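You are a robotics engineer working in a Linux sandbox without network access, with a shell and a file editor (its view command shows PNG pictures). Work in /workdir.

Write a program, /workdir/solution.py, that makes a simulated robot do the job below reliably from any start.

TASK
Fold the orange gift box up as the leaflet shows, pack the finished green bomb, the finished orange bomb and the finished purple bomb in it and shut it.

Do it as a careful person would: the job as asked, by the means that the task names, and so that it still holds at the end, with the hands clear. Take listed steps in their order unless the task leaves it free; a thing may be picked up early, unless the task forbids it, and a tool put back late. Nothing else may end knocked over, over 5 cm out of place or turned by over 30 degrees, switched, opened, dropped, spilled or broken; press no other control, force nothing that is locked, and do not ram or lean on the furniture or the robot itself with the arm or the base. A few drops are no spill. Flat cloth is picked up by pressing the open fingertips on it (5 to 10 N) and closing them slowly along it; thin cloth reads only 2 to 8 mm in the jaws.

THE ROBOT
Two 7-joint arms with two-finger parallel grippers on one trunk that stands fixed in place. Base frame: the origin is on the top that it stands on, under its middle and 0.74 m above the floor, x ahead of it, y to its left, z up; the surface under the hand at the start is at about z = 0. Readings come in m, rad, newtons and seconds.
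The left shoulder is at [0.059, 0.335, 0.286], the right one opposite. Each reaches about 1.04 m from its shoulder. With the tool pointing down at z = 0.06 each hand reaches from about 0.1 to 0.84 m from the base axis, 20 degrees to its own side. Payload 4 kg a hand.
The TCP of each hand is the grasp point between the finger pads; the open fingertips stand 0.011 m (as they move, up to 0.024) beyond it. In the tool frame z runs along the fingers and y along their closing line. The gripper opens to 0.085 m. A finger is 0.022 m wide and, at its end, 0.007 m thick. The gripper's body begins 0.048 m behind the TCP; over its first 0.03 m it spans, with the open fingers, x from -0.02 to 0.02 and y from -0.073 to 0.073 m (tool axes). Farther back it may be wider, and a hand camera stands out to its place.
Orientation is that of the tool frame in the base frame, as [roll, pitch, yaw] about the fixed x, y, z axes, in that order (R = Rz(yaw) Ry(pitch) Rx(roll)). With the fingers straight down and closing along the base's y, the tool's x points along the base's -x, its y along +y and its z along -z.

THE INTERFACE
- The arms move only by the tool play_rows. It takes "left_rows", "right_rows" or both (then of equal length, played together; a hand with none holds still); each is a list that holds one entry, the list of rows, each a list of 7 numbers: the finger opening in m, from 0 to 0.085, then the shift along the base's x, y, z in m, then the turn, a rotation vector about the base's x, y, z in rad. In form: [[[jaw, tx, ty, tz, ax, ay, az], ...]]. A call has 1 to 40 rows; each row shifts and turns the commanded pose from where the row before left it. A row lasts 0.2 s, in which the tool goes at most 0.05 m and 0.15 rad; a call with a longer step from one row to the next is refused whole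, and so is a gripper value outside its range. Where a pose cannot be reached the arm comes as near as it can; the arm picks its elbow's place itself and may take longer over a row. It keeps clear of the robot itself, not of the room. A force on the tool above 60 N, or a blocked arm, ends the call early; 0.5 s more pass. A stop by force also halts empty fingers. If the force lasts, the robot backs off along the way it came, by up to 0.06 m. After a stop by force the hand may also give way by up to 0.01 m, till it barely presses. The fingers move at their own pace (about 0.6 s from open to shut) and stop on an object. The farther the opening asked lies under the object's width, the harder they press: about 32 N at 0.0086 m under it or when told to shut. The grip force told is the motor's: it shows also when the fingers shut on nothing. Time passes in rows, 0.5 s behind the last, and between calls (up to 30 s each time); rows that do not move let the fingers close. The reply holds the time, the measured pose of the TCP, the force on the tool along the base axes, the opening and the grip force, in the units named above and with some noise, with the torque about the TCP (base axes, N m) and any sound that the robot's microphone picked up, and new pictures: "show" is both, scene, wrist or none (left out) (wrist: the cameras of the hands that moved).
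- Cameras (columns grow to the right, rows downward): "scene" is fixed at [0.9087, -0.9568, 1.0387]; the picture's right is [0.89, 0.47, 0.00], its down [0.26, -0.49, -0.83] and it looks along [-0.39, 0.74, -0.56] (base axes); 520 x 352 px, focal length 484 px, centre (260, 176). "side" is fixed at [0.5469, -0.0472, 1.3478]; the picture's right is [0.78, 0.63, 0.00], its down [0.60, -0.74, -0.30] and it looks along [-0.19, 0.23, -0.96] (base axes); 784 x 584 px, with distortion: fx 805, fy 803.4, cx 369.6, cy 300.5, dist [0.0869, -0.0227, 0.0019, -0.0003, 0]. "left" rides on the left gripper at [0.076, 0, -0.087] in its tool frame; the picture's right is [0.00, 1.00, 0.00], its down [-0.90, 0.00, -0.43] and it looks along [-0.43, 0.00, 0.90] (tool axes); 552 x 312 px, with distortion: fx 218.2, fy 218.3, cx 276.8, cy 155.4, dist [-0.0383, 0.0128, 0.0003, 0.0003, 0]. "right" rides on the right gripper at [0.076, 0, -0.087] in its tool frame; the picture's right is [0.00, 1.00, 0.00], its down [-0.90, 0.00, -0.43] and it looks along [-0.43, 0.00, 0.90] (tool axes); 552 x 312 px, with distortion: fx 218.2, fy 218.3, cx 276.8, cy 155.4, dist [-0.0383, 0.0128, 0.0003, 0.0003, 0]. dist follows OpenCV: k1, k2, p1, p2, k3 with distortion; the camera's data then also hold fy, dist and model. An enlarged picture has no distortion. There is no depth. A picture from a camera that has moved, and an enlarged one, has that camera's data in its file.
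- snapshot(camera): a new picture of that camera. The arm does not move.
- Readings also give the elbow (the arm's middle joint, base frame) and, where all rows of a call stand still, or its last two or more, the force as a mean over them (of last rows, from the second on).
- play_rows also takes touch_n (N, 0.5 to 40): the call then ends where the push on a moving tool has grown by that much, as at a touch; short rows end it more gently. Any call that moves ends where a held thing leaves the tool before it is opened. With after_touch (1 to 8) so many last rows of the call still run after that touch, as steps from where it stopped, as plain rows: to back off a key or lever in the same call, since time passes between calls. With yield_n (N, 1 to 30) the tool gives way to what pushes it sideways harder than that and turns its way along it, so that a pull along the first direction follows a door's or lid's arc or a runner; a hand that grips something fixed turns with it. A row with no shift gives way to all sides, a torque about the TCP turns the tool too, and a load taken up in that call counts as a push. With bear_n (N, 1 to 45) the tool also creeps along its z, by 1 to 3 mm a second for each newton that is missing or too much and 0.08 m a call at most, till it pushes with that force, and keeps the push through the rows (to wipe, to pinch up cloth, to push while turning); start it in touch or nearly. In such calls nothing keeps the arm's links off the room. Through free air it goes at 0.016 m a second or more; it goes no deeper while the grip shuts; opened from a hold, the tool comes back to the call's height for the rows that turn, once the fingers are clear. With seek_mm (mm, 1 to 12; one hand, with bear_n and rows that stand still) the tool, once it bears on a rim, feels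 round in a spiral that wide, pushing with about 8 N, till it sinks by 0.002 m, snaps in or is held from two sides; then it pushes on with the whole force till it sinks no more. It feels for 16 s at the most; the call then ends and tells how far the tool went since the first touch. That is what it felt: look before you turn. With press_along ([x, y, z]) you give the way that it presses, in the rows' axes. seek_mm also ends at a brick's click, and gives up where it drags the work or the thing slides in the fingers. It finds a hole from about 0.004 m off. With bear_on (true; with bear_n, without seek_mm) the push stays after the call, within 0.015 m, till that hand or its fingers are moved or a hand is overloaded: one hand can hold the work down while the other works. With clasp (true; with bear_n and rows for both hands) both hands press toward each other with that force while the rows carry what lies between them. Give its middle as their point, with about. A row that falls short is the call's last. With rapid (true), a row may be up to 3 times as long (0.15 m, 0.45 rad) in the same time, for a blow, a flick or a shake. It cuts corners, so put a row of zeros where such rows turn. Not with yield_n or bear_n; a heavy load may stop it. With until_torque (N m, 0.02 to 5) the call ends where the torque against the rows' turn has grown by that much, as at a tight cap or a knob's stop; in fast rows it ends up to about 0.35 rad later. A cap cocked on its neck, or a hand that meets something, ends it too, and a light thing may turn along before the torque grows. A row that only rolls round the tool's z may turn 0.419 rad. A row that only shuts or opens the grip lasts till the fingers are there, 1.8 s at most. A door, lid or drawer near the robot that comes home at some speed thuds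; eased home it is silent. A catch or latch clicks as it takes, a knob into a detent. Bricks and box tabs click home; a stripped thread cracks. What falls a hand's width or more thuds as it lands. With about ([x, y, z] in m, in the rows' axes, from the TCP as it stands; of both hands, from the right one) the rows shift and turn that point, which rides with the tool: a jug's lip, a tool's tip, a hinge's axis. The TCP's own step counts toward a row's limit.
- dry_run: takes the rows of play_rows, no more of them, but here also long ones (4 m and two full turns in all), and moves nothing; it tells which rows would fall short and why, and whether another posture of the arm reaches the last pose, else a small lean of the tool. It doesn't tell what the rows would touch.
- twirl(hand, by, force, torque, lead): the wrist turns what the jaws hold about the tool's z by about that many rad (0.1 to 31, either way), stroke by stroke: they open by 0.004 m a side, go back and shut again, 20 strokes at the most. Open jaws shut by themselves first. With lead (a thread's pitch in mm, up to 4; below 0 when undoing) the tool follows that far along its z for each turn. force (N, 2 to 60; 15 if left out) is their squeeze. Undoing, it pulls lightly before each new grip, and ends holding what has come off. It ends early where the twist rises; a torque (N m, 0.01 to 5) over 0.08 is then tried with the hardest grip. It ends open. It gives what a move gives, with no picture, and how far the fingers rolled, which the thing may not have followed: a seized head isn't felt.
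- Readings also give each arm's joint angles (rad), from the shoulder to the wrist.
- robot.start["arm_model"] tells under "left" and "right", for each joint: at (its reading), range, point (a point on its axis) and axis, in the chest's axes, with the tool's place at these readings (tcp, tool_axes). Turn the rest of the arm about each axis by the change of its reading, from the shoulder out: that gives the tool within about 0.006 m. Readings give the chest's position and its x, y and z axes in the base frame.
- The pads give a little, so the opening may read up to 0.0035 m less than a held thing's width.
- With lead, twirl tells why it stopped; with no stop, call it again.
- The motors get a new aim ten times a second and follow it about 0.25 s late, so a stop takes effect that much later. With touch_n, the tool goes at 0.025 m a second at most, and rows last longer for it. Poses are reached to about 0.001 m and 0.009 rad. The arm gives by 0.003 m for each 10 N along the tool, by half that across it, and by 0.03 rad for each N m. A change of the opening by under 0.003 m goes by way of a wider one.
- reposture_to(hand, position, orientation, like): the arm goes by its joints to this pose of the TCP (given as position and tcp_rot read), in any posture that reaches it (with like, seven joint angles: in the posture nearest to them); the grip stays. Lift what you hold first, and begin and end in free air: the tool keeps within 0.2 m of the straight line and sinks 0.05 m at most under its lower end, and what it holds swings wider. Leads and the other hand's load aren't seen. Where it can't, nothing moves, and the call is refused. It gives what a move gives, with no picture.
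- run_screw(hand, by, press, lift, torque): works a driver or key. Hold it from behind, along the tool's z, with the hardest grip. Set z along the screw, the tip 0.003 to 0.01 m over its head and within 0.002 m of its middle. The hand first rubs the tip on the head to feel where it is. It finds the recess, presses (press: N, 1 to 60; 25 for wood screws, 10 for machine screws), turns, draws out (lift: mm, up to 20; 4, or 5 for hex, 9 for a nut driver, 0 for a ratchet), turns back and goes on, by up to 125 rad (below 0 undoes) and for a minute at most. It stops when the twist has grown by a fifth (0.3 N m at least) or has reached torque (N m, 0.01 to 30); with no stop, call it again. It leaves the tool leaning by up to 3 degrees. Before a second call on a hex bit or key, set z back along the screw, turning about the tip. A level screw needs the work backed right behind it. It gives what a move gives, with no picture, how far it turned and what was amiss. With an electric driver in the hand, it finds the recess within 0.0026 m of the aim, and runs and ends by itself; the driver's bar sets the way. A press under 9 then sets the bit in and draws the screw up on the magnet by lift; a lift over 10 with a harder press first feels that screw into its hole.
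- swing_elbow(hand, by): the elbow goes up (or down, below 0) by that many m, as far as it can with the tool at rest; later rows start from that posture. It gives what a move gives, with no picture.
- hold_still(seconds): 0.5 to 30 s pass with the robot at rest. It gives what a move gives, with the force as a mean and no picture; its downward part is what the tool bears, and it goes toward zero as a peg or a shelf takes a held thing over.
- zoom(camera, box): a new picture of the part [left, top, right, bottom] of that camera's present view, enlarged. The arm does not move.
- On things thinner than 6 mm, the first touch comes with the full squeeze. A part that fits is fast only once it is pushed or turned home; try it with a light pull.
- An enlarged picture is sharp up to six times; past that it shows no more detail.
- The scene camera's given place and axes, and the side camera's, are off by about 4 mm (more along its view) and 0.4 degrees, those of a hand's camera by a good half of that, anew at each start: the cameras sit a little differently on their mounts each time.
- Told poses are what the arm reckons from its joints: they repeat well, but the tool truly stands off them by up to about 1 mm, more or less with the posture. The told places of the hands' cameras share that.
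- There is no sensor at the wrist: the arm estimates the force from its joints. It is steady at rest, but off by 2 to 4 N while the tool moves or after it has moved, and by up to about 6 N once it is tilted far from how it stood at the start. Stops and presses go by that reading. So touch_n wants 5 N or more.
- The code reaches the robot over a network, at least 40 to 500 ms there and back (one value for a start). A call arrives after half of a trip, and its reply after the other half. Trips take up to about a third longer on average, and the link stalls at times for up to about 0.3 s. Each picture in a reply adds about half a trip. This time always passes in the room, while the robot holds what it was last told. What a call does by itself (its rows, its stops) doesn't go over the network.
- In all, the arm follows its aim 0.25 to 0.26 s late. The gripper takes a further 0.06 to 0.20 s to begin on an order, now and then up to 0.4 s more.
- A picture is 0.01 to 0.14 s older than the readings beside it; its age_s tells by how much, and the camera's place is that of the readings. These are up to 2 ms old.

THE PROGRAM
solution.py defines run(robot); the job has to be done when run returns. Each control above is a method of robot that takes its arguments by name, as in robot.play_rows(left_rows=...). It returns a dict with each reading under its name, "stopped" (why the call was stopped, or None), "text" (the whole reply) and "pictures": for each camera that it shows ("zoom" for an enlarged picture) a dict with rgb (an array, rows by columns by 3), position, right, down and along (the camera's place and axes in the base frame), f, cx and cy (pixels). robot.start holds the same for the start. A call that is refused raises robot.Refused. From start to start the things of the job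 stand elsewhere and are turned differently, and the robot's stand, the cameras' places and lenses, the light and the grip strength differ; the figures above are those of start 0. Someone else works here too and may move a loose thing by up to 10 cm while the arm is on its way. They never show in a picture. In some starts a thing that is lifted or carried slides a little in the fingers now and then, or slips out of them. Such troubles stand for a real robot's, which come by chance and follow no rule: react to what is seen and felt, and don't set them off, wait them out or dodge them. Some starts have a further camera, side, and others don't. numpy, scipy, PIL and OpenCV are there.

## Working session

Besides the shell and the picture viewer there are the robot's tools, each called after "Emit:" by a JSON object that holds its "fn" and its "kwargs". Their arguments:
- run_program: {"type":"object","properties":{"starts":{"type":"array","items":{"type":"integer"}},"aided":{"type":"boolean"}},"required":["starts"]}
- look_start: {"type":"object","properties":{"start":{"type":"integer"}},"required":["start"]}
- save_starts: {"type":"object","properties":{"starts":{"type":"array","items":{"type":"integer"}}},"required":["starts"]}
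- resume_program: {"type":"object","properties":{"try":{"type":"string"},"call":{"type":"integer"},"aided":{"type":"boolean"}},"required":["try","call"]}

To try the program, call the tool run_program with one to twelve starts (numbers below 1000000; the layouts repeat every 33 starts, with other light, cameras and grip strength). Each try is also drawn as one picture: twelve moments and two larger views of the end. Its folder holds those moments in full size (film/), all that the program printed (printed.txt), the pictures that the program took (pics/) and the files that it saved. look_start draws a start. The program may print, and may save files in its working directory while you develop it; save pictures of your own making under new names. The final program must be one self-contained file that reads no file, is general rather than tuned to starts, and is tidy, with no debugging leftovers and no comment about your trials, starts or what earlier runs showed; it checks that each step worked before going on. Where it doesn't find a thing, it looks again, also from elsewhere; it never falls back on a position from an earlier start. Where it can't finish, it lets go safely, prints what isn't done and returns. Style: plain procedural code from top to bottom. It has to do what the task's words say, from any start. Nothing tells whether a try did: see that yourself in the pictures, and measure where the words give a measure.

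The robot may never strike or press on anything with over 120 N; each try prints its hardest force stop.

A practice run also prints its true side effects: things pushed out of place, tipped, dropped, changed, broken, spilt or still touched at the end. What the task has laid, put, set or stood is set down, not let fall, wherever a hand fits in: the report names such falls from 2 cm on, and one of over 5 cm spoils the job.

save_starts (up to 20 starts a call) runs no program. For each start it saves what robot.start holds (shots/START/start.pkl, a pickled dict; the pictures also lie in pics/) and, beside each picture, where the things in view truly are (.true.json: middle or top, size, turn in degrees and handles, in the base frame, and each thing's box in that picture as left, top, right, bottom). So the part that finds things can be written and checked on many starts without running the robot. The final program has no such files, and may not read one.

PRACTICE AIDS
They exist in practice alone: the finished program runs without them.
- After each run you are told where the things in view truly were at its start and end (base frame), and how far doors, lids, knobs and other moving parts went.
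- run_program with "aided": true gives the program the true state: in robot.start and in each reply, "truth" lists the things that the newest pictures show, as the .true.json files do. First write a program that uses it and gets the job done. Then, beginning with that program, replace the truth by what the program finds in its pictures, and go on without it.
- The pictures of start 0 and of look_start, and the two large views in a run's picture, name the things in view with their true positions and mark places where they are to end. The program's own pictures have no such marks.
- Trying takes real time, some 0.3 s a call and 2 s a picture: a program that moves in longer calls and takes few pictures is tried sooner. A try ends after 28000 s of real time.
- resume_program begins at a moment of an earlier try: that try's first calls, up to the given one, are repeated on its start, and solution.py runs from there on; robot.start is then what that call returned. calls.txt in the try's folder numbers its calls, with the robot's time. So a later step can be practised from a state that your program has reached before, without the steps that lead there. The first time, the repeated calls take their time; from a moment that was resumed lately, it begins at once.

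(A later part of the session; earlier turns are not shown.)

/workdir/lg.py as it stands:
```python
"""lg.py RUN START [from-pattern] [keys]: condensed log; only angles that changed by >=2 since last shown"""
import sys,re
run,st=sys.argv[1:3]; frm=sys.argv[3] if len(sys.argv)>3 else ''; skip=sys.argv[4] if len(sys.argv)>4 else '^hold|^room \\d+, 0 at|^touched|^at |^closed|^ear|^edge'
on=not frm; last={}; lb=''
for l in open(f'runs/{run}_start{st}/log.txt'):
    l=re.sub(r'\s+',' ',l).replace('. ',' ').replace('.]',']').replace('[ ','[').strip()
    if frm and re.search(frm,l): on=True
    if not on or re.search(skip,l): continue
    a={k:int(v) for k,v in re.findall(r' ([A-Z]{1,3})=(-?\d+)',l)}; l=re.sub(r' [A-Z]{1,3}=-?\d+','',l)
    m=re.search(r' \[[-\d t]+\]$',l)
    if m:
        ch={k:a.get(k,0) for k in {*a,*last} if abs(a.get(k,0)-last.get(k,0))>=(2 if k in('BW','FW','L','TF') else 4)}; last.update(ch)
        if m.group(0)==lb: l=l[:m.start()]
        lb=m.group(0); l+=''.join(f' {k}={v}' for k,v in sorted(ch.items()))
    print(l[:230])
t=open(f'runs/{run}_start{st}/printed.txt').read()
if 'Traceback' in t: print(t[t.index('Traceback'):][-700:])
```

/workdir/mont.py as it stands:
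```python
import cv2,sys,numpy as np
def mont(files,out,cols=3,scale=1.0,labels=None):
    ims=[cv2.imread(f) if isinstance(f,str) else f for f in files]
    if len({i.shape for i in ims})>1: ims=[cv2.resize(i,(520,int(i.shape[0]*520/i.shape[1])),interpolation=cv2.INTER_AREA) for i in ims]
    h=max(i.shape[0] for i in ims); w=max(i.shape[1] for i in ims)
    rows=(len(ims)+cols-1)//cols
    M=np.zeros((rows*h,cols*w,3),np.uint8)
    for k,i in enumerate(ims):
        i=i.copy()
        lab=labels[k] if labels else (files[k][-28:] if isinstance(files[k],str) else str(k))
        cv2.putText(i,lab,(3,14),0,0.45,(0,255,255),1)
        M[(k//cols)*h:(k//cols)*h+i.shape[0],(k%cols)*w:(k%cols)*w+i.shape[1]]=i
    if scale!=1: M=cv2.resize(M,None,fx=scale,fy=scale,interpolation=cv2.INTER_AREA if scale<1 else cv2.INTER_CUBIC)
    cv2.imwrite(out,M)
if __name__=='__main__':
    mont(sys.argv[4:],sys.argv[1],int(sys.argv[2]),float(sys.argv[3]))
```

```bash
cd /workdir && cat sim.py loc.py src/dev.py watch.py res.py; cat runs/059*/log.txt | cut -c1-200
```

```text
"""Local replica: box blank + two floating 2F-85 hands, with the robot's play_rows interface."""
import mujoco, numpy as np, cv2, pickle
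from scipy.spatial.transform import Rotation as Rot
from scipy.spatial import ConvexHull
meshes={}
def f(v,k=1e-3): return ' '.join(f'{x*k:.6g}' for x in np.ravel(v))
def mesh(name,pts,extra=''):
    meshes[name]=np.array(pts,float); return f'<geom name="{name}" type="mesh" mesh="{name}" {extra}/>'
def box(name,lo,hi,extra=''):
    lo,hi=np.array(lo,float),np.array(hi,float)
    return f'<geom name="{name}" type="box" pos="{f((lo+hi)/2)}" size="{f(abs(hi-lo)/2)}" {extra}/>'
CARD='class="card"'; HINGES={}
def panel(name,org,par,axis,L,shape,kids=''):
    o=np.array([*org,0.]); HINGES[name]=.4*L/208
    if len(shape)==2: g=box(name,np.array([*shape[0],-1.25])-o,np.array([*shape[1],1.25])-o,CARD)
    else: g=mesh(name,[np.array([*p,z])-o for p in shape for z in(-1.25,1.25)],CARD)
    return f'<body name="{name}" pos="{f(o-[*par,0])}"><joint name="{name}" axis="{f(axis,1)}" stiffness="{HINGES[name]}" damping=".004" armature="2e-5" frictionloss="{HINGES[name]*.095}" solimpfriction=".999 .9999 .001" solreffriction=".004 1"/>{g}{kids}</body>'
def blank():
    b=''
    def ears(t,n): return ''.join(panel(c+n+'E',(s*104,t*51),(0,t*51),(0,-s,0),63,[(s*x,t*y) for x,y in((104,54),(151.5,54),(151.5,102),(130,117),(104,117))]) for s,c in((1,'R'),(-1,'L')))
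    b+=panel('FW',(0,-51),(0,0),(-1,0,0),208,[(-104,-119),(104,-51)],ears(-1,'F'))
    w=''.join(panel(c+'LW',(s*96.3,119.2),(0,119.2),(0,-s,0),91,[(s*x,y) for x,y in((96.3,123),(104,123),(128,129),(148,146),(158,165),(158,193),(99,214),(96.3,214))]) for s,c in((1,'R'),(-1,'L')))
    tk=panel('TF',(0,218.1),(0,119.2),(1,0,0),188,[(s*x,y) for s in(1,-1) for x,y in((94,218.1),(94,260),(87.5,275.5),(72,282))])
    b+=panel('BW',(0,51),(0,0),(1,0,0),208,[(-104,51),(104,119.2)],ears(1,'B')+panel('L',(0,119.2),(0,51),(1,0,0),197,[(-98.5,119.2),(98.5,218.1)],w+tk))
    for s,c in((1,'R'),(-1,'L')):
        i=panel(c+'IW',(s*181.4,0),(s*175.5,0),(0,-s,0),98,[(s*181.4,49),(s*181.4,-49),(s*248.5,46),(s*248.5,-46)])
        b+=panel(c+'OW',(s*107,0),(0,0),(0,-s,0),105,[(s*107,-52.5),(s*175.5,52.5)],panel(c+'WT',(s*175.5,0),(s*107,0),(0,-s,0),105,[(s*175.5,-49),(s*181.4,49)],i))
    return box('base',(-107,-51,-1.25),(107,51,1.25),CARD)+b
def hand(h):
    Z=138.5; H='class="hand"'; o=''; eq=''
    def prism(n,yz,org,w,e=H): return mesh(n,[(x,s*(y-org[0]),z-org[1]) for y,z in yz for x in(-w,w)],e)
    for s,c in((1,'+'),(-1,'-')):
        n=h+c; J=f'axis="{s} 0 0" damping=".05" armature=".003"'
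        fo=(50.2,104.9)
        o+=f'<body pos="{f((0,s*13.2,60.9-Z))}"><joint name="{n}a" range="-5 {np.degrees(th(0))}" solreflimit=".004 1" solimplimit=".99 .999 .001" {J}/>'+prism(n+'link',[(9,65),(17,57),(54,101),(46,109)],(13.2,60.9),19.5)
        o+=f'<body pos="{f((0,s*37,44))}"><joint name="{n}b" {J}/>'+box(n+'pad',(-11,s*(42.7-fo[0]),111.9-fo[1]),(11,s*(49.7-fo[0]),149.4-fo[1]),'class="hand" friction=".45"')
        o+=prism(n+'fol',[(49.7,143),(55.5,142),(57,122),(70.7,107),(73,98),(68,93),(47,100),(49.7,112)],fo,10.5)+'</body></body>'
        o+=f'<body pos="{f((0,s*30.6,54.9-Z))}"><joint name="{n}c" {J}/>'+prism(n+'drv',[(26,49),(26,61),(68,57),(66,44)],(30.6,54.9),12)+prism(n+'cpl',[(56,51),(68,48),(73,100),(63,100)],(30.6,54.9),9)+'</body>'
        eq+=f'<joint joint1="{n}b" joint2="{n}a" polycoef="0 -1 0 0 0" solref=".004 1" solimp=".99 .999 .001"/><joint joint1="{n}c" joint2="{n}a" solref=".004 1" solimp=".99 .999 .001"/>'
    eq+=f'<joint joint1="{h}-a" joint2="{h}+a" solref=".004 1" solimp=".99 .999 .001"/>'
    a=lambda v:24-v
    o+=box(h+'palm',(-20,-38,a(115)),(20,38,a(72+16)),H)+mesh(h+'body',[(39*np.cos(t),39*np.sin(t),z) for t in np.arange(10)*.6283 for z in(a(110),a(340))],H)
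    o+=box(h+'cube',(-55,-17,a(145)),(-20,17,a(105)),H)+box(h+'cam',(62,-15,a(140)),(98,15,a(103)),H)+box(h+'vis',(38,-48,a(195)),(75,48,a(150)),H)
    j=''.join(f'<joint name="{h}{k}" type="slide" axis="{ax}" stiffness="2600" damping="90"/>' for k,ax in zip('xyz',('1 0 0','0 1 0','0 0 1')))
    return f'<body name="{h}" gravcomp="1"><inertial pos="0 0 0" mass="1" diaginertia=".005 .005 .005"/>{j}<joint name="{h}r" type="ball" stiffness="33" damping="1"/>{o}</body>',eq
def build(mu):
    meshes['bomb']=np.array([(r*np.cos(t),r*np.sin(t),z) for z,r in((-26,19),(-8,25),(0,25.7),(8,24),(16,19.5),(23,11),(25.5,3)) for t in np.arange(24)*.2618])
    hl,el=hand('l'); hr,er=hand('r'); b=blank()
    bombs=''.join(f'<body name="bomb{i}" pos="{-1-i*.1} 0 .026"><freejoint/><geom name="bomb{i}" type="mesh" mesh="bomb" mass=".045" contype="8" conaffinity="15"/></body>' for i in range(3))
    xml=f'''<mujoco><option timestep=".002" integrator="implicitfast" cone="elliptic" impratio="10" noslip_iterations="3"><flag multiccd="enable"/></option>
<default><geom solref=".005 1" solimp=".95 .99 .0005"/><default class="card"><geom density="220" friction="{mu}" contype="1" conaffinity="15"/></default><default class="hand"><geom priority="1" density="30" friction=".45" contype="2" conaffinity="13"/></default></default>
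<asset>{''.join(f'<mesh name="{n}" vertex="{f(v)}"/>' for n,v in meshes.items())}</asset>
<worldbody><geom name="table" type="plane" size="2 2 .1" friction="{mu}" contype="4" conaffinity="11"/><body name="base" pos="0 0 .00125"><freejoint/>{b}</body>{hl}{hr}{bombs}</worldbody><equality>{el}{er}</equality>
<actuator><position name="l" joint="l+a" kp="12" kv=".2" forcerange="-3.6 3.6"/><position name="r" joint="r+a" kp="12" kv=".2" forcerange="-3.6 3.6"/></actuator></mujoco>'''
    return mujoco.MjModel.from_xml_string(xml)
def th(g): return np.arcsin(37/57.49)-np.arcsin((g*500-5.7)/57.49)
def gp(t): return (57.49*np.sin(np.arcsin(37/57.49)-t)+5.7)/500
NAMES=dict(FW='front wall',BW='back wall',L='lid',TF='tuck flap',**{c+k:n+' '+v for c,n in(('R','right'),('L','left')) for k,v in dict(FE='front ear',BE='back ear',LW='lid wing',OW='outer wall',WT='wall top',IW='inner wall').items()})
class Robot:
    class Refused(Exception): pass
    def __init__(s,box=(344,-185.5,91),rest=None,mu=.5,state=None,gain=.55,packed=False,bombs=()):
        s.m=m=build(mu); s.d=d=mujoco.MjData(m); s.gain=gain; s.seen={}; s.frames=[]; s.bear={}
        d.qpos[:2]=np.array(box[:2])/1000; d.qpos[3:7]=Rot.from_euler('z',box[2],degrees=True).as_quat(scalar_first=True)
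        s.adr=np.array([m.joint(n).qposadr[0] for n in HINGES]); n=len(s.adr); s.anchor=np.zeros(n); s.dirn=np.zeros(n); s.fast=np.zeros(n); s.slow=np.zeros(n); s.latched=set(); s.peak=np.full(n,.175); s.jid=[m.joint(k).id for k in HINGES]; s.k=np.array(list(HINGES.values()))
        for k,v in (rest or {}).items():
            i=list(HINGES).index(k); s.fast[i]=d.qpos[s.adr[i]]=np.radians(v); s.dirn[i]=np.sign(v); s.peak[i]=abs(s.fast[i])/.58+.175
            if k[1:]=='IW' and v==90: s.latched.add(k[0])
        m.qpos_spring[s.adr]=s.fast
        if packed:
            for i,X in enumerate((-59,0,59)):
                a=m.body(f'bomb{i}').jntadr[0]; a=m.jnt_qposadr[a]; d.qpos[a:a+3]=np.array([*box[:2],0])/1000+Rot.from_euler('z',box[2],degrees=True).apply([X/1000,.006,.0286])
        for i,p in enumerate(bombs): a=m.jnt_qposadr[m.body(f'bomb{i}').jntadr[0]]; d.qpos[a:a+2]=np.array(p[:2])/1000
        s.aim={h:[np.array([.35,y,.35]),Rot.from_matrix([[1,0,0],[0,-1,0],[0,0,-1]]),0.] for h,y in(('l',.3),('r',-.5))}
        for h in 'lr':
            s.drive(h,*s.aim[h]); a=m.joint(h+'x').qposadr[0]; d.qpos[a:a+7]=m.qpos_spring[a:a+7]
        if state: s.load(state)
        s.advance(.3); s.start=s.reply(); s.start['pictures']={}
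    def save(s,n): pickle.dump((s.d.qpos,s.m.qpos_spring,s.anchor,s.dirn,s.fast,s.slow,s.aim,s.bear,s.latched,s.peak),open(f'/tmp/st_{n}.pkl','wb'))
    def load(s,n):
        s.d.qpos[:],s.m.qpos_spring[:],s.anchor,s.dirn,s.fast,s.slow,s.aim,s.bear,s.latched,s.peak=pickle.load(open(f'/tmp/st_{n}.pkl','rb'))
        for h in 'lr': s.drive(h,*s.aim[h])
    def drive(s,h,p,R,g):
        a=s.m.joint(h+'x').qposadr[0]; s.m.qpos_spring[a:a+3]=p; s.m.qpos_spring[a+3:a+7]=R.as_quat(scalar_first=True); s.d.ctrl['lr'.index(h)]=th(g)+(.3 if g<.0003 else 0)
    def pose(s,h):
        a=s.m.joint(h+'x').qposadr[0]; q=s.d.qpos; return q[a:a+3].copy(),Rot.from_quat(q[a+3:a+7],scalar_first=True)
    def force(s,h):
        a=s.m.joint(h+'x').qposadr[0]; v=s.m.joint(h+'x').dofadr[0]; return 2600*(s.d.qpos[a:a+3]-s.m.qpos_spring[a:a+3])+90*s.d.qvel[v:v+3]
    def advance(s,t):
        m,d=s.m,s.d
        for _ in range(round(t/.02)):
            mujoco.mj_step(m,d,10); q=d.qpos[s.adr]; r=s.fast+s.slow; e=q-r; y=np.radians(16)
            rev=(e*s.dirn<-np.radians(12))|((s.dirn==0)&(abs(e)>y)); s.anchor[rev]=r[rev]; s.fast[rev]=r[rev]; s.slow[rev]=0; s.dirn[rev]=np.sign(e[rev])
            over=np.maximum((q-s.anchor)*s.dirn-y,0); s.fast=s.anchor+s.dirn*np.maximum((s.fast-s.anchor)*s.dirn,s.gain*over)
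            s.slow+=s.dirn*np.maximum(s.anchor*s.dirn+(s.gain+.08)*over-(s.fast+s.slow)*s.dirn,0)*.02/12
            m.qpos_spring[s.adr]=s.fast+s.slow; s.peak=np.maximum(s.peak,abs(q)); m.jnt_stiffness[s.jid]=s.k*np.maximum(.95,.5/(.45*s.peak+.55*y))
            for c in 'RL':
                i=[list(HINGES).index(c+k) for k in('OW','WT','IW')]
                if c not in s.latched and abs(np.degrees(q[i].sum())-270)<4 and abs(np.degrees(q[i[0]])-90)<6: s.latched.add(c)
                if c in s.latched: m.qpos_spring[s.adr[i]]=np.pi/2; m.jnt_stiffness[[m.joint(c+k).id for k in('OW','WT','IW')]]=3
        F=np.zeros(6); now={}
        for i in range(d.ncon):
            a,b=sorted(m.geom(g).name for g in d.contact[i].geom)
            if 'table' in(a,b) and a[0] not in 'lr': continue
            mujoco.mj_contactForce(m,d,i,F); now[a+':'+b]=now.get(a+':'+b,0)+F[0]
        for k,v in now.items(): s.seen[k]=max(s.seen.get(k,0),v)
    def contacts(s):
        o=' '.join(f'{k}={v:.0f}' for k,v in s.seen.items() if v>.5); s.seen={}; return o
    def reply(s,stopped=None):
        r=dict(stopped=stopped,text='',clock=s.d.time); d=s.d
        for h in('left','right'):
            p,R=s.pose(h[0]); r.update({h+'_position':p,h+'_tcp_rot':R.as_euler('xyz'),h+'_contact_force':s.force(h[0]),h+'_finger_gap':max(0,gp(d.joint(h[0]+'+a').qpos[0])),h+'_joint angles':[0]*7,h+'_grip_force':d.actuator(h[0]).force[0]/.114})
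        M=d.body('base').xmat.reshape(3,3)
        r['truth']=[dict(name='orange gift box',centre=d.qpos[:3].copy(),yaw=np.degrees(np.arctan2(M[1,0],M[0,0])),tilt=int(np.degrees(np.arccos(min(1,M[2,2])))))]+[dict(name=NAMES[n],now=np.degrees(d.qpos[a])) for n,a in zip(HINGES,s.adr)]
        r['truth']+=[dict(name=f'finished {c} bomb',centre=d.body(f'bomb{i}').xpos.copy(),tilt=0) for i,c in enumerate(('green','orange','purple'))]
        return r
    def reposture_to(s,hand,position,orientation,like=None):
        h=hand[0]; s.aim[h][:2]=np.array(position),Rot.from_euler('xyz',orientation); s.drive(h,*s.aim[h]); a=s.m.joint(h+'x').qposadr[0]; s.d.qpos[a:a+7]=s.m.qpos_spring[a:a+7]; s.advance(.3); return s.reply()
    def play_rows(s,left_rows=None,right_rows=None,touch_n=None,bear_n=None,bear_on=False,press_along=None,**kw):
        rows={h:r[0] for h,r in(('l',left_rows),('r',right_rows)) if r}; F0={h:s.force(h) for h in rows}; stop=None
        for h in 'lr':
            if h in rows: s.bear.pop(h,None)
            elif h not in s.bear: s.aim[h][:2]=s.pose(h); s.drive(h,*s.aim[h])
        for i in range(len(next(iter(rows.values())))):
            for k in range(10):
                for h in rows:
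                    r=rows[h][i]; a=s.aim[h]; assert np.linalg.norm(r[1:4])<=.0501 and np.linalg.norm(r[4:])<=.1501
                    a[0]=a[0]+np.array(r[1:4])/10; a[1]=Rot.from_rotvec(np.array(r[4:])/10)*a[1]; a[2]+=np.clip((r[0]-a[2])/(10-k),-.0028,.0028)
                    if bear_n: u=np.array(press_along,float); a[0]=a[0]+u*np.clip(bear_n+s.force(h)@u,-20,20)*2e-5
                    s.drive(h,*a)
                    D=1000*np.linalg.norm(a[0]-.3095*a[1].as_matrix()[:,2]-[.06,.33 if h=='l' else -.33,.286])
                    if D<250 or D>700: s.seen['!REACH'+h]=min(D,s.seen.get('!REACH'+h,999))
                s.advance(.02)
                for h in rows:
                    if np.linalg.norm(s.force(h))>60: stop='the force passed its limit'
                    if touch_n and np.linalg.norm(s.force(h)-F0[h])>touch_n: stop='force changed by'
                if stop: break
            if stop: break
        if stop:
            for h in rows: s.aim[h][:2]=s.pose(h); s.drive(h,*s.aim[h])
        else:
            for h in rows: s.aim[h][2]=rows[h][-1][0]; s.drive(h,*s.aim[h])
        if bear_on: s.bear.update({h:1 for h in rows})
        s.advance(.5); return s.reply(stop)
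    def hold_still(s,seconds): s.advance(seconds); return s.reply()
    def draw(s,centre,half,az,el,size=300):
        m,d=s.m,s.d; az,el=np.radians([az,el]); v=np.array([np.cos(az)*np.cos(el),np.sin(az)*np.cos(el),np.sin(el)]); r=np.array([-np.sin(az),np.cos(az),0]); u=np.cross(v,r)
        B=np.array([r,-u,v]); im=np.full((size,size,3),235,np.uint8); zb=np.full((size,size),-9e9); k=size/2/half; gy,gx=np.mgrid[:size,:size]
        for g in range(1,m.ngeom):
            z=m.geom_size[g]; n=m.geom(g).name
            if m.geom_type[g]==7: i=m.geom_dataid[g]; P=m.mesh_vert[m.mesh_vertadr[i]:][:m.mesh_vertnum[i]]
            elif m.geom_type[g]==5: P=np.array([(z[0]*np.cos(t),z[0]*np.sin(t),e*z[1]) for t in np.arange(12)*.5236 for e in(1,-1)])
            else: P=np.array([(a,b,c) for a in(1,-1) for b in(1,-1) for c in(1,-1)])*z
            Q=((P@d.geom_xmat[g].reshape(3,3).T+d.geom_xpos[g])*1000-centre)@B.T*k+[size/2,size/2,0]
            col=np.array((200,120,90) if n[0]=='l' else (90,170,90) if n[0]=='r' else (160,60,160) if 'bomb' in n else (40,130,240) if n[-1] not in 'E' and n[1:]!='LW' else (40,200,240)); H=ConvexHull(Q)
            for t,e in zip(H.simplices,H.equations):
                if e[2]<.02: continue
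                M=cv2.fillConvexPoly(np.zeros((size,size),np.uint8),(Q[t,:2]*16).astype(np.int32),1,shift=4)>0
                zz=np.minimum(-(e[0]*gx[M]+e[1]*gy[M]+e[3])/e[2],Q[t,2].max()); ok=zz>zb[M]; yy,xx=gy[M][ok],gx[M][ok]; zb[yy,xx]=zz[ok]; im[yy,xx]=col*(.65+.35*(e[:3]@[.3,-.6,.74]))
        im[(abs(np.diff(zb,axis=0,append=-9e9))>6*k)|(abs(np.diff(zb,axis=1,append=-9e9))>6*k)]=30
        return im
"""usage: python3 loc.py exp.py  - runs an experiment on the local replica; exp may define SIM=dict(...)"""
import sys,glob,time,sim,numpy as np,cv2
from mont import mont
def load(exp):
    G={}; exec(''.join(open(f).read() for f in sorted(glob.glob('src/[a-y]_*.py'))+['src/dev.py',exp]),G); G['LOCAL']=True
    S=G['S']; ims=[]; labs=[]; G['IMS']=ims,labs; lab=['']
    def log(*a):
        if G.get('QUIET'): return
        c=S.robot.contacts(); lab[0]=str(a[0]); print(*a,'|',c) if not G.get('NOCON') else print(*a)
    def look(X=0,Y=0,Z=60,half=200,cam=None,az=-60,el=25):
        if not G.get('QUIET'): ims.append(S.robot.draw(G['to_world']([X,Y,Z]),half,S.box[2]+az,el)); labs.append(lab[0])
    G.update(log=log,dbg_look=look,dbg_view=look,dbg_all=lambda:None,dbg_save=lambda n:S.robot.save(n)); return G
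if __name__=='__main__':
    G=load(sys.argv[1]); t=time.time()
    try:
        if 'local' in G: G['local'](sim)
        else: G['run'](sim.Robot(**G.get('SIM',{})))
    finally:
        ims,labs=G['IMS']; print('sim %.0fs real %.0fs'%(G['S'].robot.d.time,time.time()-t))
        if ims: mont(ims,'v/b.png',min(5,len(ims)),1,labs)
# ---- development only
import builtins
np.set_printoptions(precision=1,suppress=True,linewidth=200)
_log=open('log.txt','w'); T={}; ONLY=[]; CAM={}
def log(*a): builtins.print(*a,file=_log); _log.flush()
def dbg_note(r):
    for l in (r.get('text') or '').split('\n'):
        if 'click' in l or 'thud' in l or 'crack' in l: log('  SOUND',l[:200])
    t=r.get('truth')
    if t:
        if isinstance(t,dict): t=t.get('things',t)
        for x in t: T[x['name'].replace('orange gift box ','')]=x
    return r
def dbg_stop(why):
    if ('changed by' not in why and ('held thing' not in why or S.bombs and A().get('TF',0)>30)) or 'other arm' in why: log('  STOP',why[:200], [l for l in S.last['text'].split('\n') if 'short' in l][0][:300] if 'reach' in why else '')
def A(): return {''.join(w[0] for w in k.split()).upper():v['now'] for k,v in T.items() if 'now' in v and (not ONLY or ''.join(w[0] for w in k.split()).upper() in ONLY)}
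def brief():
    if 'orange gift box' not in T: return ''
    b=T['orange gift box']
    return f"[{b['centre'][0]*1000:.0f} {b['centre'][1]*1000:.0f} {b['yaw']:.0f}"+(f" t{b['tilt']}" if b['tilt'] else '')+'] '+' '.join(f'{k}={v:.0f}' for k,v in sorted(A().items()) if abs(v)>1.5)
def dbg(t,h=None,q=False):
    if S.rehearsal is not None: return
    s=''
    if h:
        s=f"{h[0]} {tip(h).round(0)} F{force(h).round(0)} g{measured(h)[2]:.0f}".replace('. ',' ').replace('.]',']')
        if q: s+=' q'+str(np.degrees(S.last[h+'_joint angles']).round().astype(int))
    log(t,' '.join(s.split()),brief())
def true_box():
    t=T['orange gift box']; S.box=np.array([t['centre'][0]*1000,t['centre'][1]*1000,t['yaw']],float)
def dbg_all():
    r=dbg_note(S.robot.snapshot(camera='side')); CAM['side']=r['pictures']['side']
def dbg_look(X=0,Y=0,Z=60,half=200,cam='scene'):
    if cam not in CAM: CAM[cam]=(S.robot.start.get('pictures') or {}).get(cam) or S.robot.snapshot(camera=cam)['pictures'][cam]
    c=CAM[cam]; P=to_world([X,Y,Z])/1000-c['position']; z=P@c['along']
    u=c['cx']+c['f']*(P@c['right'])/z; v=c['cy']+c['f']*(P@c['down'])/z
    H,W=c['rgb'].shape[:2]; a=half/1000*c['f']/z; b=a*H/W
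    dbg_note(S.robot.zoom(camera=cam,box=[int(max(0,u-a)),int(max(0,v-b)),int(min(W,u+a)),int(min(H,v+b))]))
def dbg_view(*a,**k): pass
def dbg_save(n): pass
LOCAL=False
def dbg_quiet():
    if not LOCAL: S.robot.zoom(camera='left',box=[270,0,280,6])
# ---- development: compares what is seen with the truth, records pictures
import pickle
TNAMES={'front':'front wall','back':'back wall','lid':'lid','tuck':'tuck flap'}
for _s,_n in((1,'right'),(-1,'left')):
    TNAMES.update({('ear',_s,1):_n+' back ear',('ear',_s,-1):_n+' front ear',('wing',_s):_n+' lid wing',('outer',_s):_n+' outer wall',('top',_s):_n+' wall top',('inner',_s):_n+' inner wall'})
SHOTS=[]
def short(n): return n[:2].upper() if isinstance(n,str) else n[0][0].upper()+''.join('+' if k>0 else '-' for k in n[1:])
def true_state():
    if 'orange gift box' not in T: return None
    t=T['orange gift box']
    return dict(box=np.array([t['centre'][0]*1000,t['centre'][1]*1000,t['yaw']],float),tilt=t['tilt'],angles={k:T[n]['now'] for k,n in TNAMES.items() if n in T},
        bombs={c:1000*np.array(T[f'finished {c} bomb']['centre']) for c in('green','orange','purple') if f'finished {c} bomb' in T})
def dbg_log(*a): log(' ',*a)
def dbg_snap(r): return dbg_note(r)
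def dbg_shot(hand,shot):
    p=dict(shot); p['rgb']=cv2.imencode('.png',np.asarray(p['rgb']))[1]
    with open('shots.pkl','ab') as f: pickle.dump(dict(hand=hand,pic=p,last={k:v for k,v in S.last.items() if k not in('pictures','truth')},truth=true_state(),
        box=S.box,angles=dict(S.angles),hoped=dict(S.hoped),mounts=dict(S.mounts),bombs=dict(S.bombs),holder=bool(S.holder)),f)
    SHOTS.append(hand)
def dbg_seen(tag,met,hoped=()):
    t=true_state(); s=f'  #{len(SHOTS)} {tag} {met:.2f} t={S.last["clock"]:.0f}'
    if t:
        e=S.box-t['box']-[*(turn(z=t['box'][2])@[0,-51*(1-cos(t['tilt'])),0])[:2],0]; e[2]=wrap(e[2]); ta={**t['angles'],'floor':t['tilt']}
        s+=f' err{e} '+' '.join('%s=%.0f/%.0f'%(short(k),angle(k),ta.get(k,np.nan)) for k in hoped)
    else: s+=f' {S.box} '+' '.join('%s=%.0f'%(short(k),angle(k)) for k in hoped)
    if tag=='survey': s+=str([np.r_[m[:3],10*m[3:]] for m in S.mounts.values()]).replace('array','')
    log(s)
def dbg_bomb(colour,centre,fit):
    t=true_state(); log(f'  #{len(SHOTS)} bomb {colour} {fit:.2f}',centre,'err',centre-t['bombs'][colour] if t and centre is not None and colour in t['bombs'] else '')
def dbg_end():
    dbg('end'); t=true_state(); log('clock',S.last['clock'],t and {c:to_box(p,t['box']).round() for c,p in t['bombs'].items()})
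    if S.box is not None: dbg_look(0,0,50,170); dbg_quiet()
def refresh():
    for cam in ('scene','left','right'): dbg_note(S.robot.snapshot(camera=cam))
def setup(robot):
    begin(robot); dbg_note(robot.start); refresh(); true_box()
    for X,Y,Z in ((0,50,140),(0,-50,50),(100,0,60),(-100,0,60)): dbg_look(X,Y,Z,40)
    st=true_state(); S.box=st['box']; S.angles=st['angles']; S.bombs=st['bombs']
    for h in HANDS: S.aim[h]=S.aim[h][0],S.aim[h][1],max(0,round(S.aim[h][2]))
    S.angles={'front':91,'back':85,**S.angles}
    dbg('start'); log('missing',[k for k in NAMES if k not in S.angles])
rolled l [101 -9 33] F[-4 -0 -4] g13 [308 -258 95] BW=89 FW=90 LFE=90 LIW=96 LOW=90 LWT=83 RFE=89 RIW=97 ROW=89 RWT=76
pinched l [103 -9 35] F[-3 2 -0] g8 [308 -258 95] BW=89 FW=90 LFE=90 LIW=96 LOW=90 LWT=83 RFE=90 RIW=109 ROW=90 RWT=71
above l [102 -10 83] F[-1 1 -0] g0 [308 -258 95] BW=89 FW=90 LFE=90 LIW=96 LOW=90 LWT=83 RFE=90 RIW=99 ROW=90 RWT=80
  SOUND heard: click
press l [103 -10 73] F[-2 -1 1] g0 [308 -258 95] BW=89 FW=90 LFE=90 LIW=96 LOW=90 LWT=83 RFE=90 RIW=96 ROW=90 RWT=84
press l [102 -10 72] F[1 2 6] g0 [308 -258 95] BW=89 FW=90 LFE=90 LIW=96 LOW=90 LWT=83 RFE=90 RIW=95 ROW=90 RWT=84
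press l [102 -10 72] F[ 2 2 12] g0 [308 -258 95] BW=89 FW=90 LFE=90 LIW=96 LOW=90 LWT=83 RFE=90 RIW=89 ROW=90 RWT=90
up l [102 -10 85] F[0 2 0] g40 [308 -258 95] BW=89 FW=90 LFE=90 LIW=96 LOW=90 LWT=83 RFE=90 RIW=89 ROW=90 RWT=91
```

```bash
cd /workdir && ls runs/057_start46 old; f=$(ls runs/057_start46/*.py 2>/dev/null | head -1); echo $f; [ -n "$f" ] && grep -n -A42 "^def roll_side" $f | tail -24; for n in 46 55 59; do grep -A6 -E "^rolled" runs/057_start$n/log.txt | sed -E 's/ (LBE|LFE|RBE|RFE|TF|L|LW|RW)=-?[0-9]+//g' | cut -c1-160; echo; done
```

```text
old:
d_fold_045.py
devlib.py
e1.py
e2.py
e3.py
e4.py
e5.py
e6.py
f_shut_043.py
f_shut_045.py
f_shut_057.py
lib2.py
t.py

runs/057_start46:
calls.txt
film
film.png
log.txt
pics
printed.txt
rec.pkl
solution.py
runs/057_start46/solution.py
494-    S.clicked = False
495-    for Z in (35, 24, 14):
496-        move(hand, [(at(side, 104, -10, Z, gap=14), 3), (at(side, 104, -10, Z), 6)])
497-        move(hand, [(at(side, 104, -10, Z - 9), 5)])
498-        dbg('down', hand)
499-        if S.clicked:
500-            break
501-    move(hand, [(at(side, 104, -10, 26, gap=26), 3), at(side, 104, -10, 110, gap=26), at(side, 150, -50, 160, gap=26), ready(side)])
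502-
503-
504-def fold_wing(side, top):
505-    """Sweep a wing of the lid forward and press it over, so that it stays turned inward."""
506-    def pose(X, Y):
507-        return at(side, X, Y, 112, lean=52, fwd=10)
508-
509-    def push(a):
510-        along, off = 47, 11 * abs(cos(a)) + 4.5 * abs(sin(a)) + 1.25
511-        return pose(96.3 + along * cos(a) + off * sin(a), 51 - along * sin(a) + off * cos(a))
512-
513-    hand = arm(side)
514-    move(hand, [pose(200, 0), pose(195, 95), pose(150, 95)] + [push(a) for a in np.linspace(-20, top, 16)])
515-    wait(5)
516-    move(hand, [push(a) for a in np.arange(top - 13, 70, -13)] + [pose(200, -10), ready(side)])
517-
rolled r [-102 -10 32] F[ 3 -0 -7] g18 [358 -194 92] BW=88 FW=90 LIW=66 LOW=89 LWT=97
down r [-106 -11 34] F[-7 5 21] g8 [359 -194 92] BW=88 FW=90 LIW=108 LOW=90 LWT=72
down r [-106 -11 24] F[-7 4 22] g8 [359 -194 92] BW=88 FW=90 LIW=99 LOW=90 LWT=82
  SOUND heard: click
down r [-107 -10 13] F[-7 4 23] g8 [359 -194 92] BW=88 FW=90 LIW=97 LOW=90 LWT=84
== rolling a side wall  [359 -194 92] BW=88 FW=90 LIW=95 LOW=90 LWT=84
room 51, 0 at [ 359. -194.   92.]  [359 -194 92] BW=88 FW=90 LIW=95 LOW=90 LWT=84
--
rolled l [100 -11 34] F[-9 1 -2] g18 [361 -189 92] BW=88 FW=90 LIW=95 LOW=90 LWT=84 RIW=66 ROW=89 RWT=98
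down l [105 -11 36] F[ 6 2 18] g8 [362 -188 92] BW=88 FW=90 LIW=95 LOW=90 LWT=84 RIW=109 ROW=90 RWT=71
down l [105 -11 24] F[ 8 4 15] g8 [362 -188 92] BW=88 FW=90 LIW=95 LOW=90 LWT=84 RIW=100 ROW=90 RWT=81
  SOUND heard: click
down l [105 -11 13] F[ 4 3 13] g8 [362 -188 92] BW=88 FW=90 LIW=95 LOW=90 LWT=84 RIW=97 ROW=90 RWT=83
== rolling a side wall  [362 -188 92] BW=88 FW=90 LIW=95 LOW=90 LWT=84 RIW=96 ROW=90 RWT=83
room 9, 55 at [ 375. -200.   88.]  [362 -188 92] BW=88 FW=90 LIW=95 LOW=90 LWT=84 RIW=96 ROW=90 RWT=83

rolled r [-103 -11 32] F[ 0 0 -9] g18 [294 -298 102] BW=89 FW=90 LIW=67 LOW=89 LWT=97
down r [-105 -10 36] F[-3 8 22] g13 [294 -298 102] BW=89 FW=90 LIW=95 LOW=90 LWT=77
  SOUND heard: click
down r [-108 -11 24] F[-7 7 22] g8 [295 -298 102] BW=89 FW=90 LIW=97 LOW=90 LWT=84
== rolling a side wall  [295 -298 102] BW=89 FW=90 LIW=95 LOW=90 LWT=84
room -38, 39 at [ 300. -300.   91.]  [295 -298 102] BW=89 FW=90 LIW=95 LOW=90 LWT=84
carried to [ 300. -300.   91.] r [-29 -50 202] F[-1 2 -3] g36 [299 -301 91] BW=88 FW=90 LIW=95 LOW=90 LWT=84
--
rolled l [104 -10 34] F[-3 -4 -4] g11 [300 -299 91] BW=88 FW=90 LIW=95 LOW=90 LWT=84 RIW=103 ROW=90 RWT=72
down l [105 -11 34] F[ 6 -0 11] g8 [301 -299 91] BW=88 FW=90 LIW=95 LOW=90 LWT=84 RIW=109 ROW=90 RWT=71
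down l [105 -11 25] F[ 8 -2 14] g8 [301 -299 92] BW=88 FW=90 LIW=95 LOW=90 LWT=84 RIW=102 ROW=90 RWT=79
down l [105 -11 13] F[ 8 2 12] g8 [301 -299 92] BW=88 FW=90 LIW=95 LOW=90 LWT=84 RIW=100 ROW=90 RWT=81
== rolling a side wall  [301 -299 92] BW=88 FW=90 LIW=95 LOW=90 LWT=84 RIW=98 ROW=90 RWT=81
end  [301 -299 92] BW=88 FW=90 LIW=95 LOW=90 LWT=84 RIW=98 ROW=90 RWT=81
clock 877.8 {'green': array([627.,  58.,  38.]), 'orange': array([538.,  62.,  38.]), 'purple': array([448.,  66.,  38.])}

rolled r [-102 -12 32] F[ 4 -4 -5] g18 [344 -192 88] BW=89 FW=90 LIW=70 LOW=89 LWT=95
down r [-107 -11 35] F[-8 2 27] g8 [344 -193 88] BW=89 FW=90 LIW=104 LOW=90 LWT=76
  SOUND heard: click
down r [-108 -11 24] F[-10 2 27] g8 [344 -193 88] BW=89 FW=90 LIW=97 LOW=90 LWT=83
== rolling a side wall  [345 -193 88] BW=89 FW=90 LIW=96 LOW=90 LWT=83
room 47, 0 at [ 345. -193.   88.]  [345 -193 88] BW=89 FW=90 LIW=96 LOW=90 LWT=83
hold r [-39 0 4] F[-8 4 43] g19 [344 -193 88] BW=89 FW=90 LIW=96 LOW=90 LWT=83
--
rolled l [105 -9 33] F[-5 -1 -4] g12 [347 -191 89] BW=89 FW=90 LIW=96 LOW=90 LWT=84 RIW=101 ROW=90 RWT=74
down l [106 -9 34] F[ 5 3 16] g8 [347 -191 89] BW=89 FW=90 LIW=96 LOW=90 LWT=84 RIW=108 ROW=90 RWT=72
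down l [106 -9 24] F[ 6 4 17] g8 [347 -191 89] BW=89 FW=90 LIW=96 LOW=90 LWT=84 RIW=108 ROW=90 RWT=72
down l [106 -9 13] F[ 5 3 16] g8 [347 -191 89] BW=89 FW=90 LIW=96 LOW=90 LWT=84 RIW=103 ROW=90 RWT=77
== rolling a side wall  [347 -190 89] BW=89 FW=90 LIW=96 LOW=90 LWT=84 RIW=102 ROW=90 RWT=78
end  [347 -190 89] BW=89 FW=90 LIW=96 LOW=90 LWT=84 RIW=102 ROW=90 RWT=78
clock 870.5 {'green': array([620., 163.,  38.]), 'orange': array([531., 152.,  38.]), 'purple': array([442., 142.,  38.])}
```

```bash
cd /workdir && python3 lg.py 060 93 "== rolling" | cut -c1-220 | tail -45; echo; grep -vE "^\s*$" runs/060_start93/printed.txt | tail -20 | cut -c1-300
```

```text
== rolling a side wall
#62 look 0.97 t=612 err[-1 0.7 -0.2]
#63 look 0.96 t=620 err[-0.6 0.4 -0.3]
lifted l [268 -22 4] F[1 -2 1] g0 [363 -197 91] ROW=12 RWT=7
#65 look 0.94 t=661 err[-0.6 -0.2 0.1] O+=14/12 T+=1/7 I+=3/1
== creasing a side flap
#67 look 0.94 t=663 err[-0.4 -0 0.1]
#68 look 0.94 t=671 err[0 -0.5 -0.1]
rolled l [103 -12 34] F[-1 0 -3] g14 [364 -197 91] RFE=89 RIW=93 ROW=89 RWT=78
pressed l [101 -12 72] F[3 1 9] g0 [364 -196 91] RIW=109 RWT=70
pressed l [101 -12 72] F[2 2 11] g0 [365 -196 91]
SOUND heard: click
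pressed l [101 -12 71] F[1 1 6] g0 [365 -196 92] RIW=95 RWT=85
#70 look 0.98 t=728 err[-0.3 -0 -0.4] O+=92/90 T+=98/85 I+=86/94
== rolling a side wall
#72 look 0.96 t=730 err[-0.4 0 -0.4]
#73 look 0.92 t=738 err[-0.3 -1 -0.6]
#75 look 0.95 t=764 err[-0.6 -0.2 -0.4] W+=99/100
== turning a wing in [366 -196 92] BW=91 RLW=100
#77 look 0.95 t=765 err[-0.8 -0.2 -0.4]
#78 look 0.97 t=774 err[-0.7 1.2 -0.4]
#80 look 0.93 t=799 err[-0.7 -0.4 -0.6] W-=101/100
== turning a wing in [367 -197 92] LLW=100
#82 look 0.96 t=800 err[-0.6 -0.5 -0.5]
#83 look 0.98 t=808 err[-0.6 2.1 0.8]
bent r [-42 127 137] F[-3 6 6] g2 [369 -199 91] BW=87 L=-52 TF=90
STOP stopped in row 3 (left hand): the held thing left the tool; the commanded pose is now the measured one
#85 look 0.96 t=844 err[-1 0.2 0.2]/87/-25/90
== creasing the tuck L=-25
room -49, 26 at [395 -66 98]
carried to [395 -66 98] l [30 -52 201] F[1 -0 -1] g36 [396 -66 98] TF=45
#87 look 0.96 t=870 err[-0.3 -0.3 0.1]
grip green right 0 -52
#88 bomb green 0.67 [50 184 37.5] err [0 -2 -0.5]
#89 bomb green 0.65 [49 184 37.5] err [-1 -2 -0.5]
SOUND heard: thud, thud
#90 look 0.00 t=893 err[-1879.1 194.4 90.1]
FAILED packing the green bomb: the box is not as expected [2423 -248 52 t73]
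#92 look 0.00 t=918 err[-2055.7 203.9 46.1]
#94 look 0.32 t=920 err[-2055.7 203.9 46.1]/73/90/87/-25/45 E++=90/89 E+-=92/90 W+=99/100 O+=90/90 T+=84/85 I+=95/95 E-+=96/89 E--=96/90 W-=101/100 O-=90/90 T-=84/92 I-=95/88
#96 look 0.57 t=946 err[-2055.7 203.9 46.1]/73/90/87/-25/45 E++=90/89 E+-=92/90 W+=99/100 O+=90/90 T+=84/85 I+=95/95 E-+=96/89 E--=96/90 W-=101/100 O-=90/90 T-=84/92 I-=95/88
#98 look 0.32 t=974 err[-2055.7 203.9 46.1]/73/90/87/-25/45 E++=90/89 E+-=92/90 W+=99/100 O+=90/90 T+=84/85 I+=95/95 E-+=96/89 E--=96/90 W-=101/100 O-=90/90 T-=84/92 I-=95/88
#100 look 0.27 t=1004 err[-2055.7 203.9 46.1]/73/90/87/-25/45 E++=90/89 E+-=92/90 W+=99/100 O+=90/90 T+=84/85 I+=95/95 E-+=96/89 E--=96/90 W-=101/100 O-=90/90 T-=84/92 I-=95/88
end
clock 1036.7 {'green': array([-1119., 2139., 38]), 'orange': array([-1069., 2062., 38]), 'purple': array([-1018., 1987., 38])}

Trouble in packing the green bomb: the box is not as expected
Not done: finding the box again and all that follows it.
```

```bash
cd /workdir && ls runs/060_start93 runs/060_start93/film; grep -n "" runs/060_start93/calls.txt | awk -F'[ ,]' '{print}' | sed -n '1,3p' | cut -c1-300; grep -nE " 8[6-9][0-9]\.| 90[0-9]\." runs/060_start93/calls.txt | cut -c1-260; python3 lg.py 060 97 "== creasing a side" | head -30
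```

```text
runs/060_start93:
calls.txt
film
film.png
log.txt
pics
printed.txt
shots.pkl
solution.py

runs/060_start93/film:
00_0s.png
01_30s.png
02_77s.png
03_105s.png
04_139s.png
05_233s.png
06_306s.png
07_435s.png
08_544s.png
09_679s.png
10_946s.png
11_1037s.png
1:1 7.8 s reposture_to
2:2 15.8 s reposture_to
3:3 17.7 s play_rows
314:314 862.1 s play_rows
315:315 864.5 s play_rows
316:316 869.6 s play_rows
317:317 869.7 s snapshot
318:318 869.8 s snapshot
319:319 873.5 s play_rows
320:320 878.0 s play_rows
321:321 878.0 s snapshot
322:322 880.0 s play_rows
323:323 880.1 s snapshot
324:324 882.5 s play_rows
325:325 884.4 s play_rows
326:326 886.4 s play_rows
327:327 888.2 s play_rows
328:328 892.9 s play_rows
329:329 893.0 s snapshot
330:330 899.1 s play_rows
331:331 901.1 s play_rows
332:332 905.5 s play_rows
333:333 908.0 s reposture_to
== creasing a side flap [285 -196 109] BW=82 FW=90 LBE=90 LFE=95 LOW=12 LWT=4 RBE=90 RFE=93 TF=-2
#53 look 0.93 t=520 err[-0.2 1.3 0.4]
#54 look 0.94 t=528 err[0.4 0.6 0.4]
#56 look 0.92 t=543 err[0.3 0.6 0.5]/90/89
#58 look 0.93 t=545 err[0.4 0.5 0.5]
#59 look 0.96 t=553 err[1.1 0.2 0.5]
STOP stopped in row 2 (left hand): the force on the tool passed its limit at 60 N (the readings are from after the stop); the commanded pose is now the measured one
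FAILED rolling a side wall: stopped in row 2 (left hand): the force on the tool passed its limit at 60 N (the readings are from after the stop); the commanded pose is now the measured one [287 -199 109] BW=89 LFE=89 LIW=72 LOW=89 
SOUND heard: thud, thud
#61 look 0.07 t=590 err[-362.5 182 -44.5] O-=14/87 T-=1/74 I-=1/61
#63 look 0.43 t=597 err[-362.5 182 -44.5]/88/84/84/-0/-2 E++=87/90 E+-=92/93 W+=0/1 O+=0/0 T+=0/-0 I+=0/-0 E-+=91/89 E--=97/89 W-=0/-0 O-=14/87 T-=1/74 I-=1/61
#65 look 0.40 t=623 err[-362.5 182 -44.5]/88/84/84/-0/-2 E++=87/90 E+-=92/93 W+=0/1 O+=0/0 T+=0/-0 I+=0/-0 E-+=91/89 E--=97/89 W-=0/-0 O-=14/87 T-=1/74 I-=1/61
#67 look 0.00 t=647 err[-362.5 182 -44.5]/88/84/84/-0/-2 E++=87/90 E+-=92/93 W+=0/1 O+=0/0 T+=0/-0 I+=0/-0 E-+=91/89 E--=97/89 W-=0/-0 O-=14/87 T-=1/74 I-=1/61
#69 look 0.09 t=676 err[-362.5 182 -44.5]/88/84/84/-0/-2 E++=87/90 E+-=92/93 W+=0/1 O+=0/0 T+=0/-0 I+=0/-0 E-+=91/89 E--=97/89 W-=0/-0 O-=14/87 T-=1/74 I-=1/61
end [627 -422 154 t88] BW=84 FW=84 LIW=61 LWT=74
clock 709.2 {'green': array([820., -246., 38]), 'orange': array([749., -302., 38]), 'purple': array([678., -357., 38])}
```

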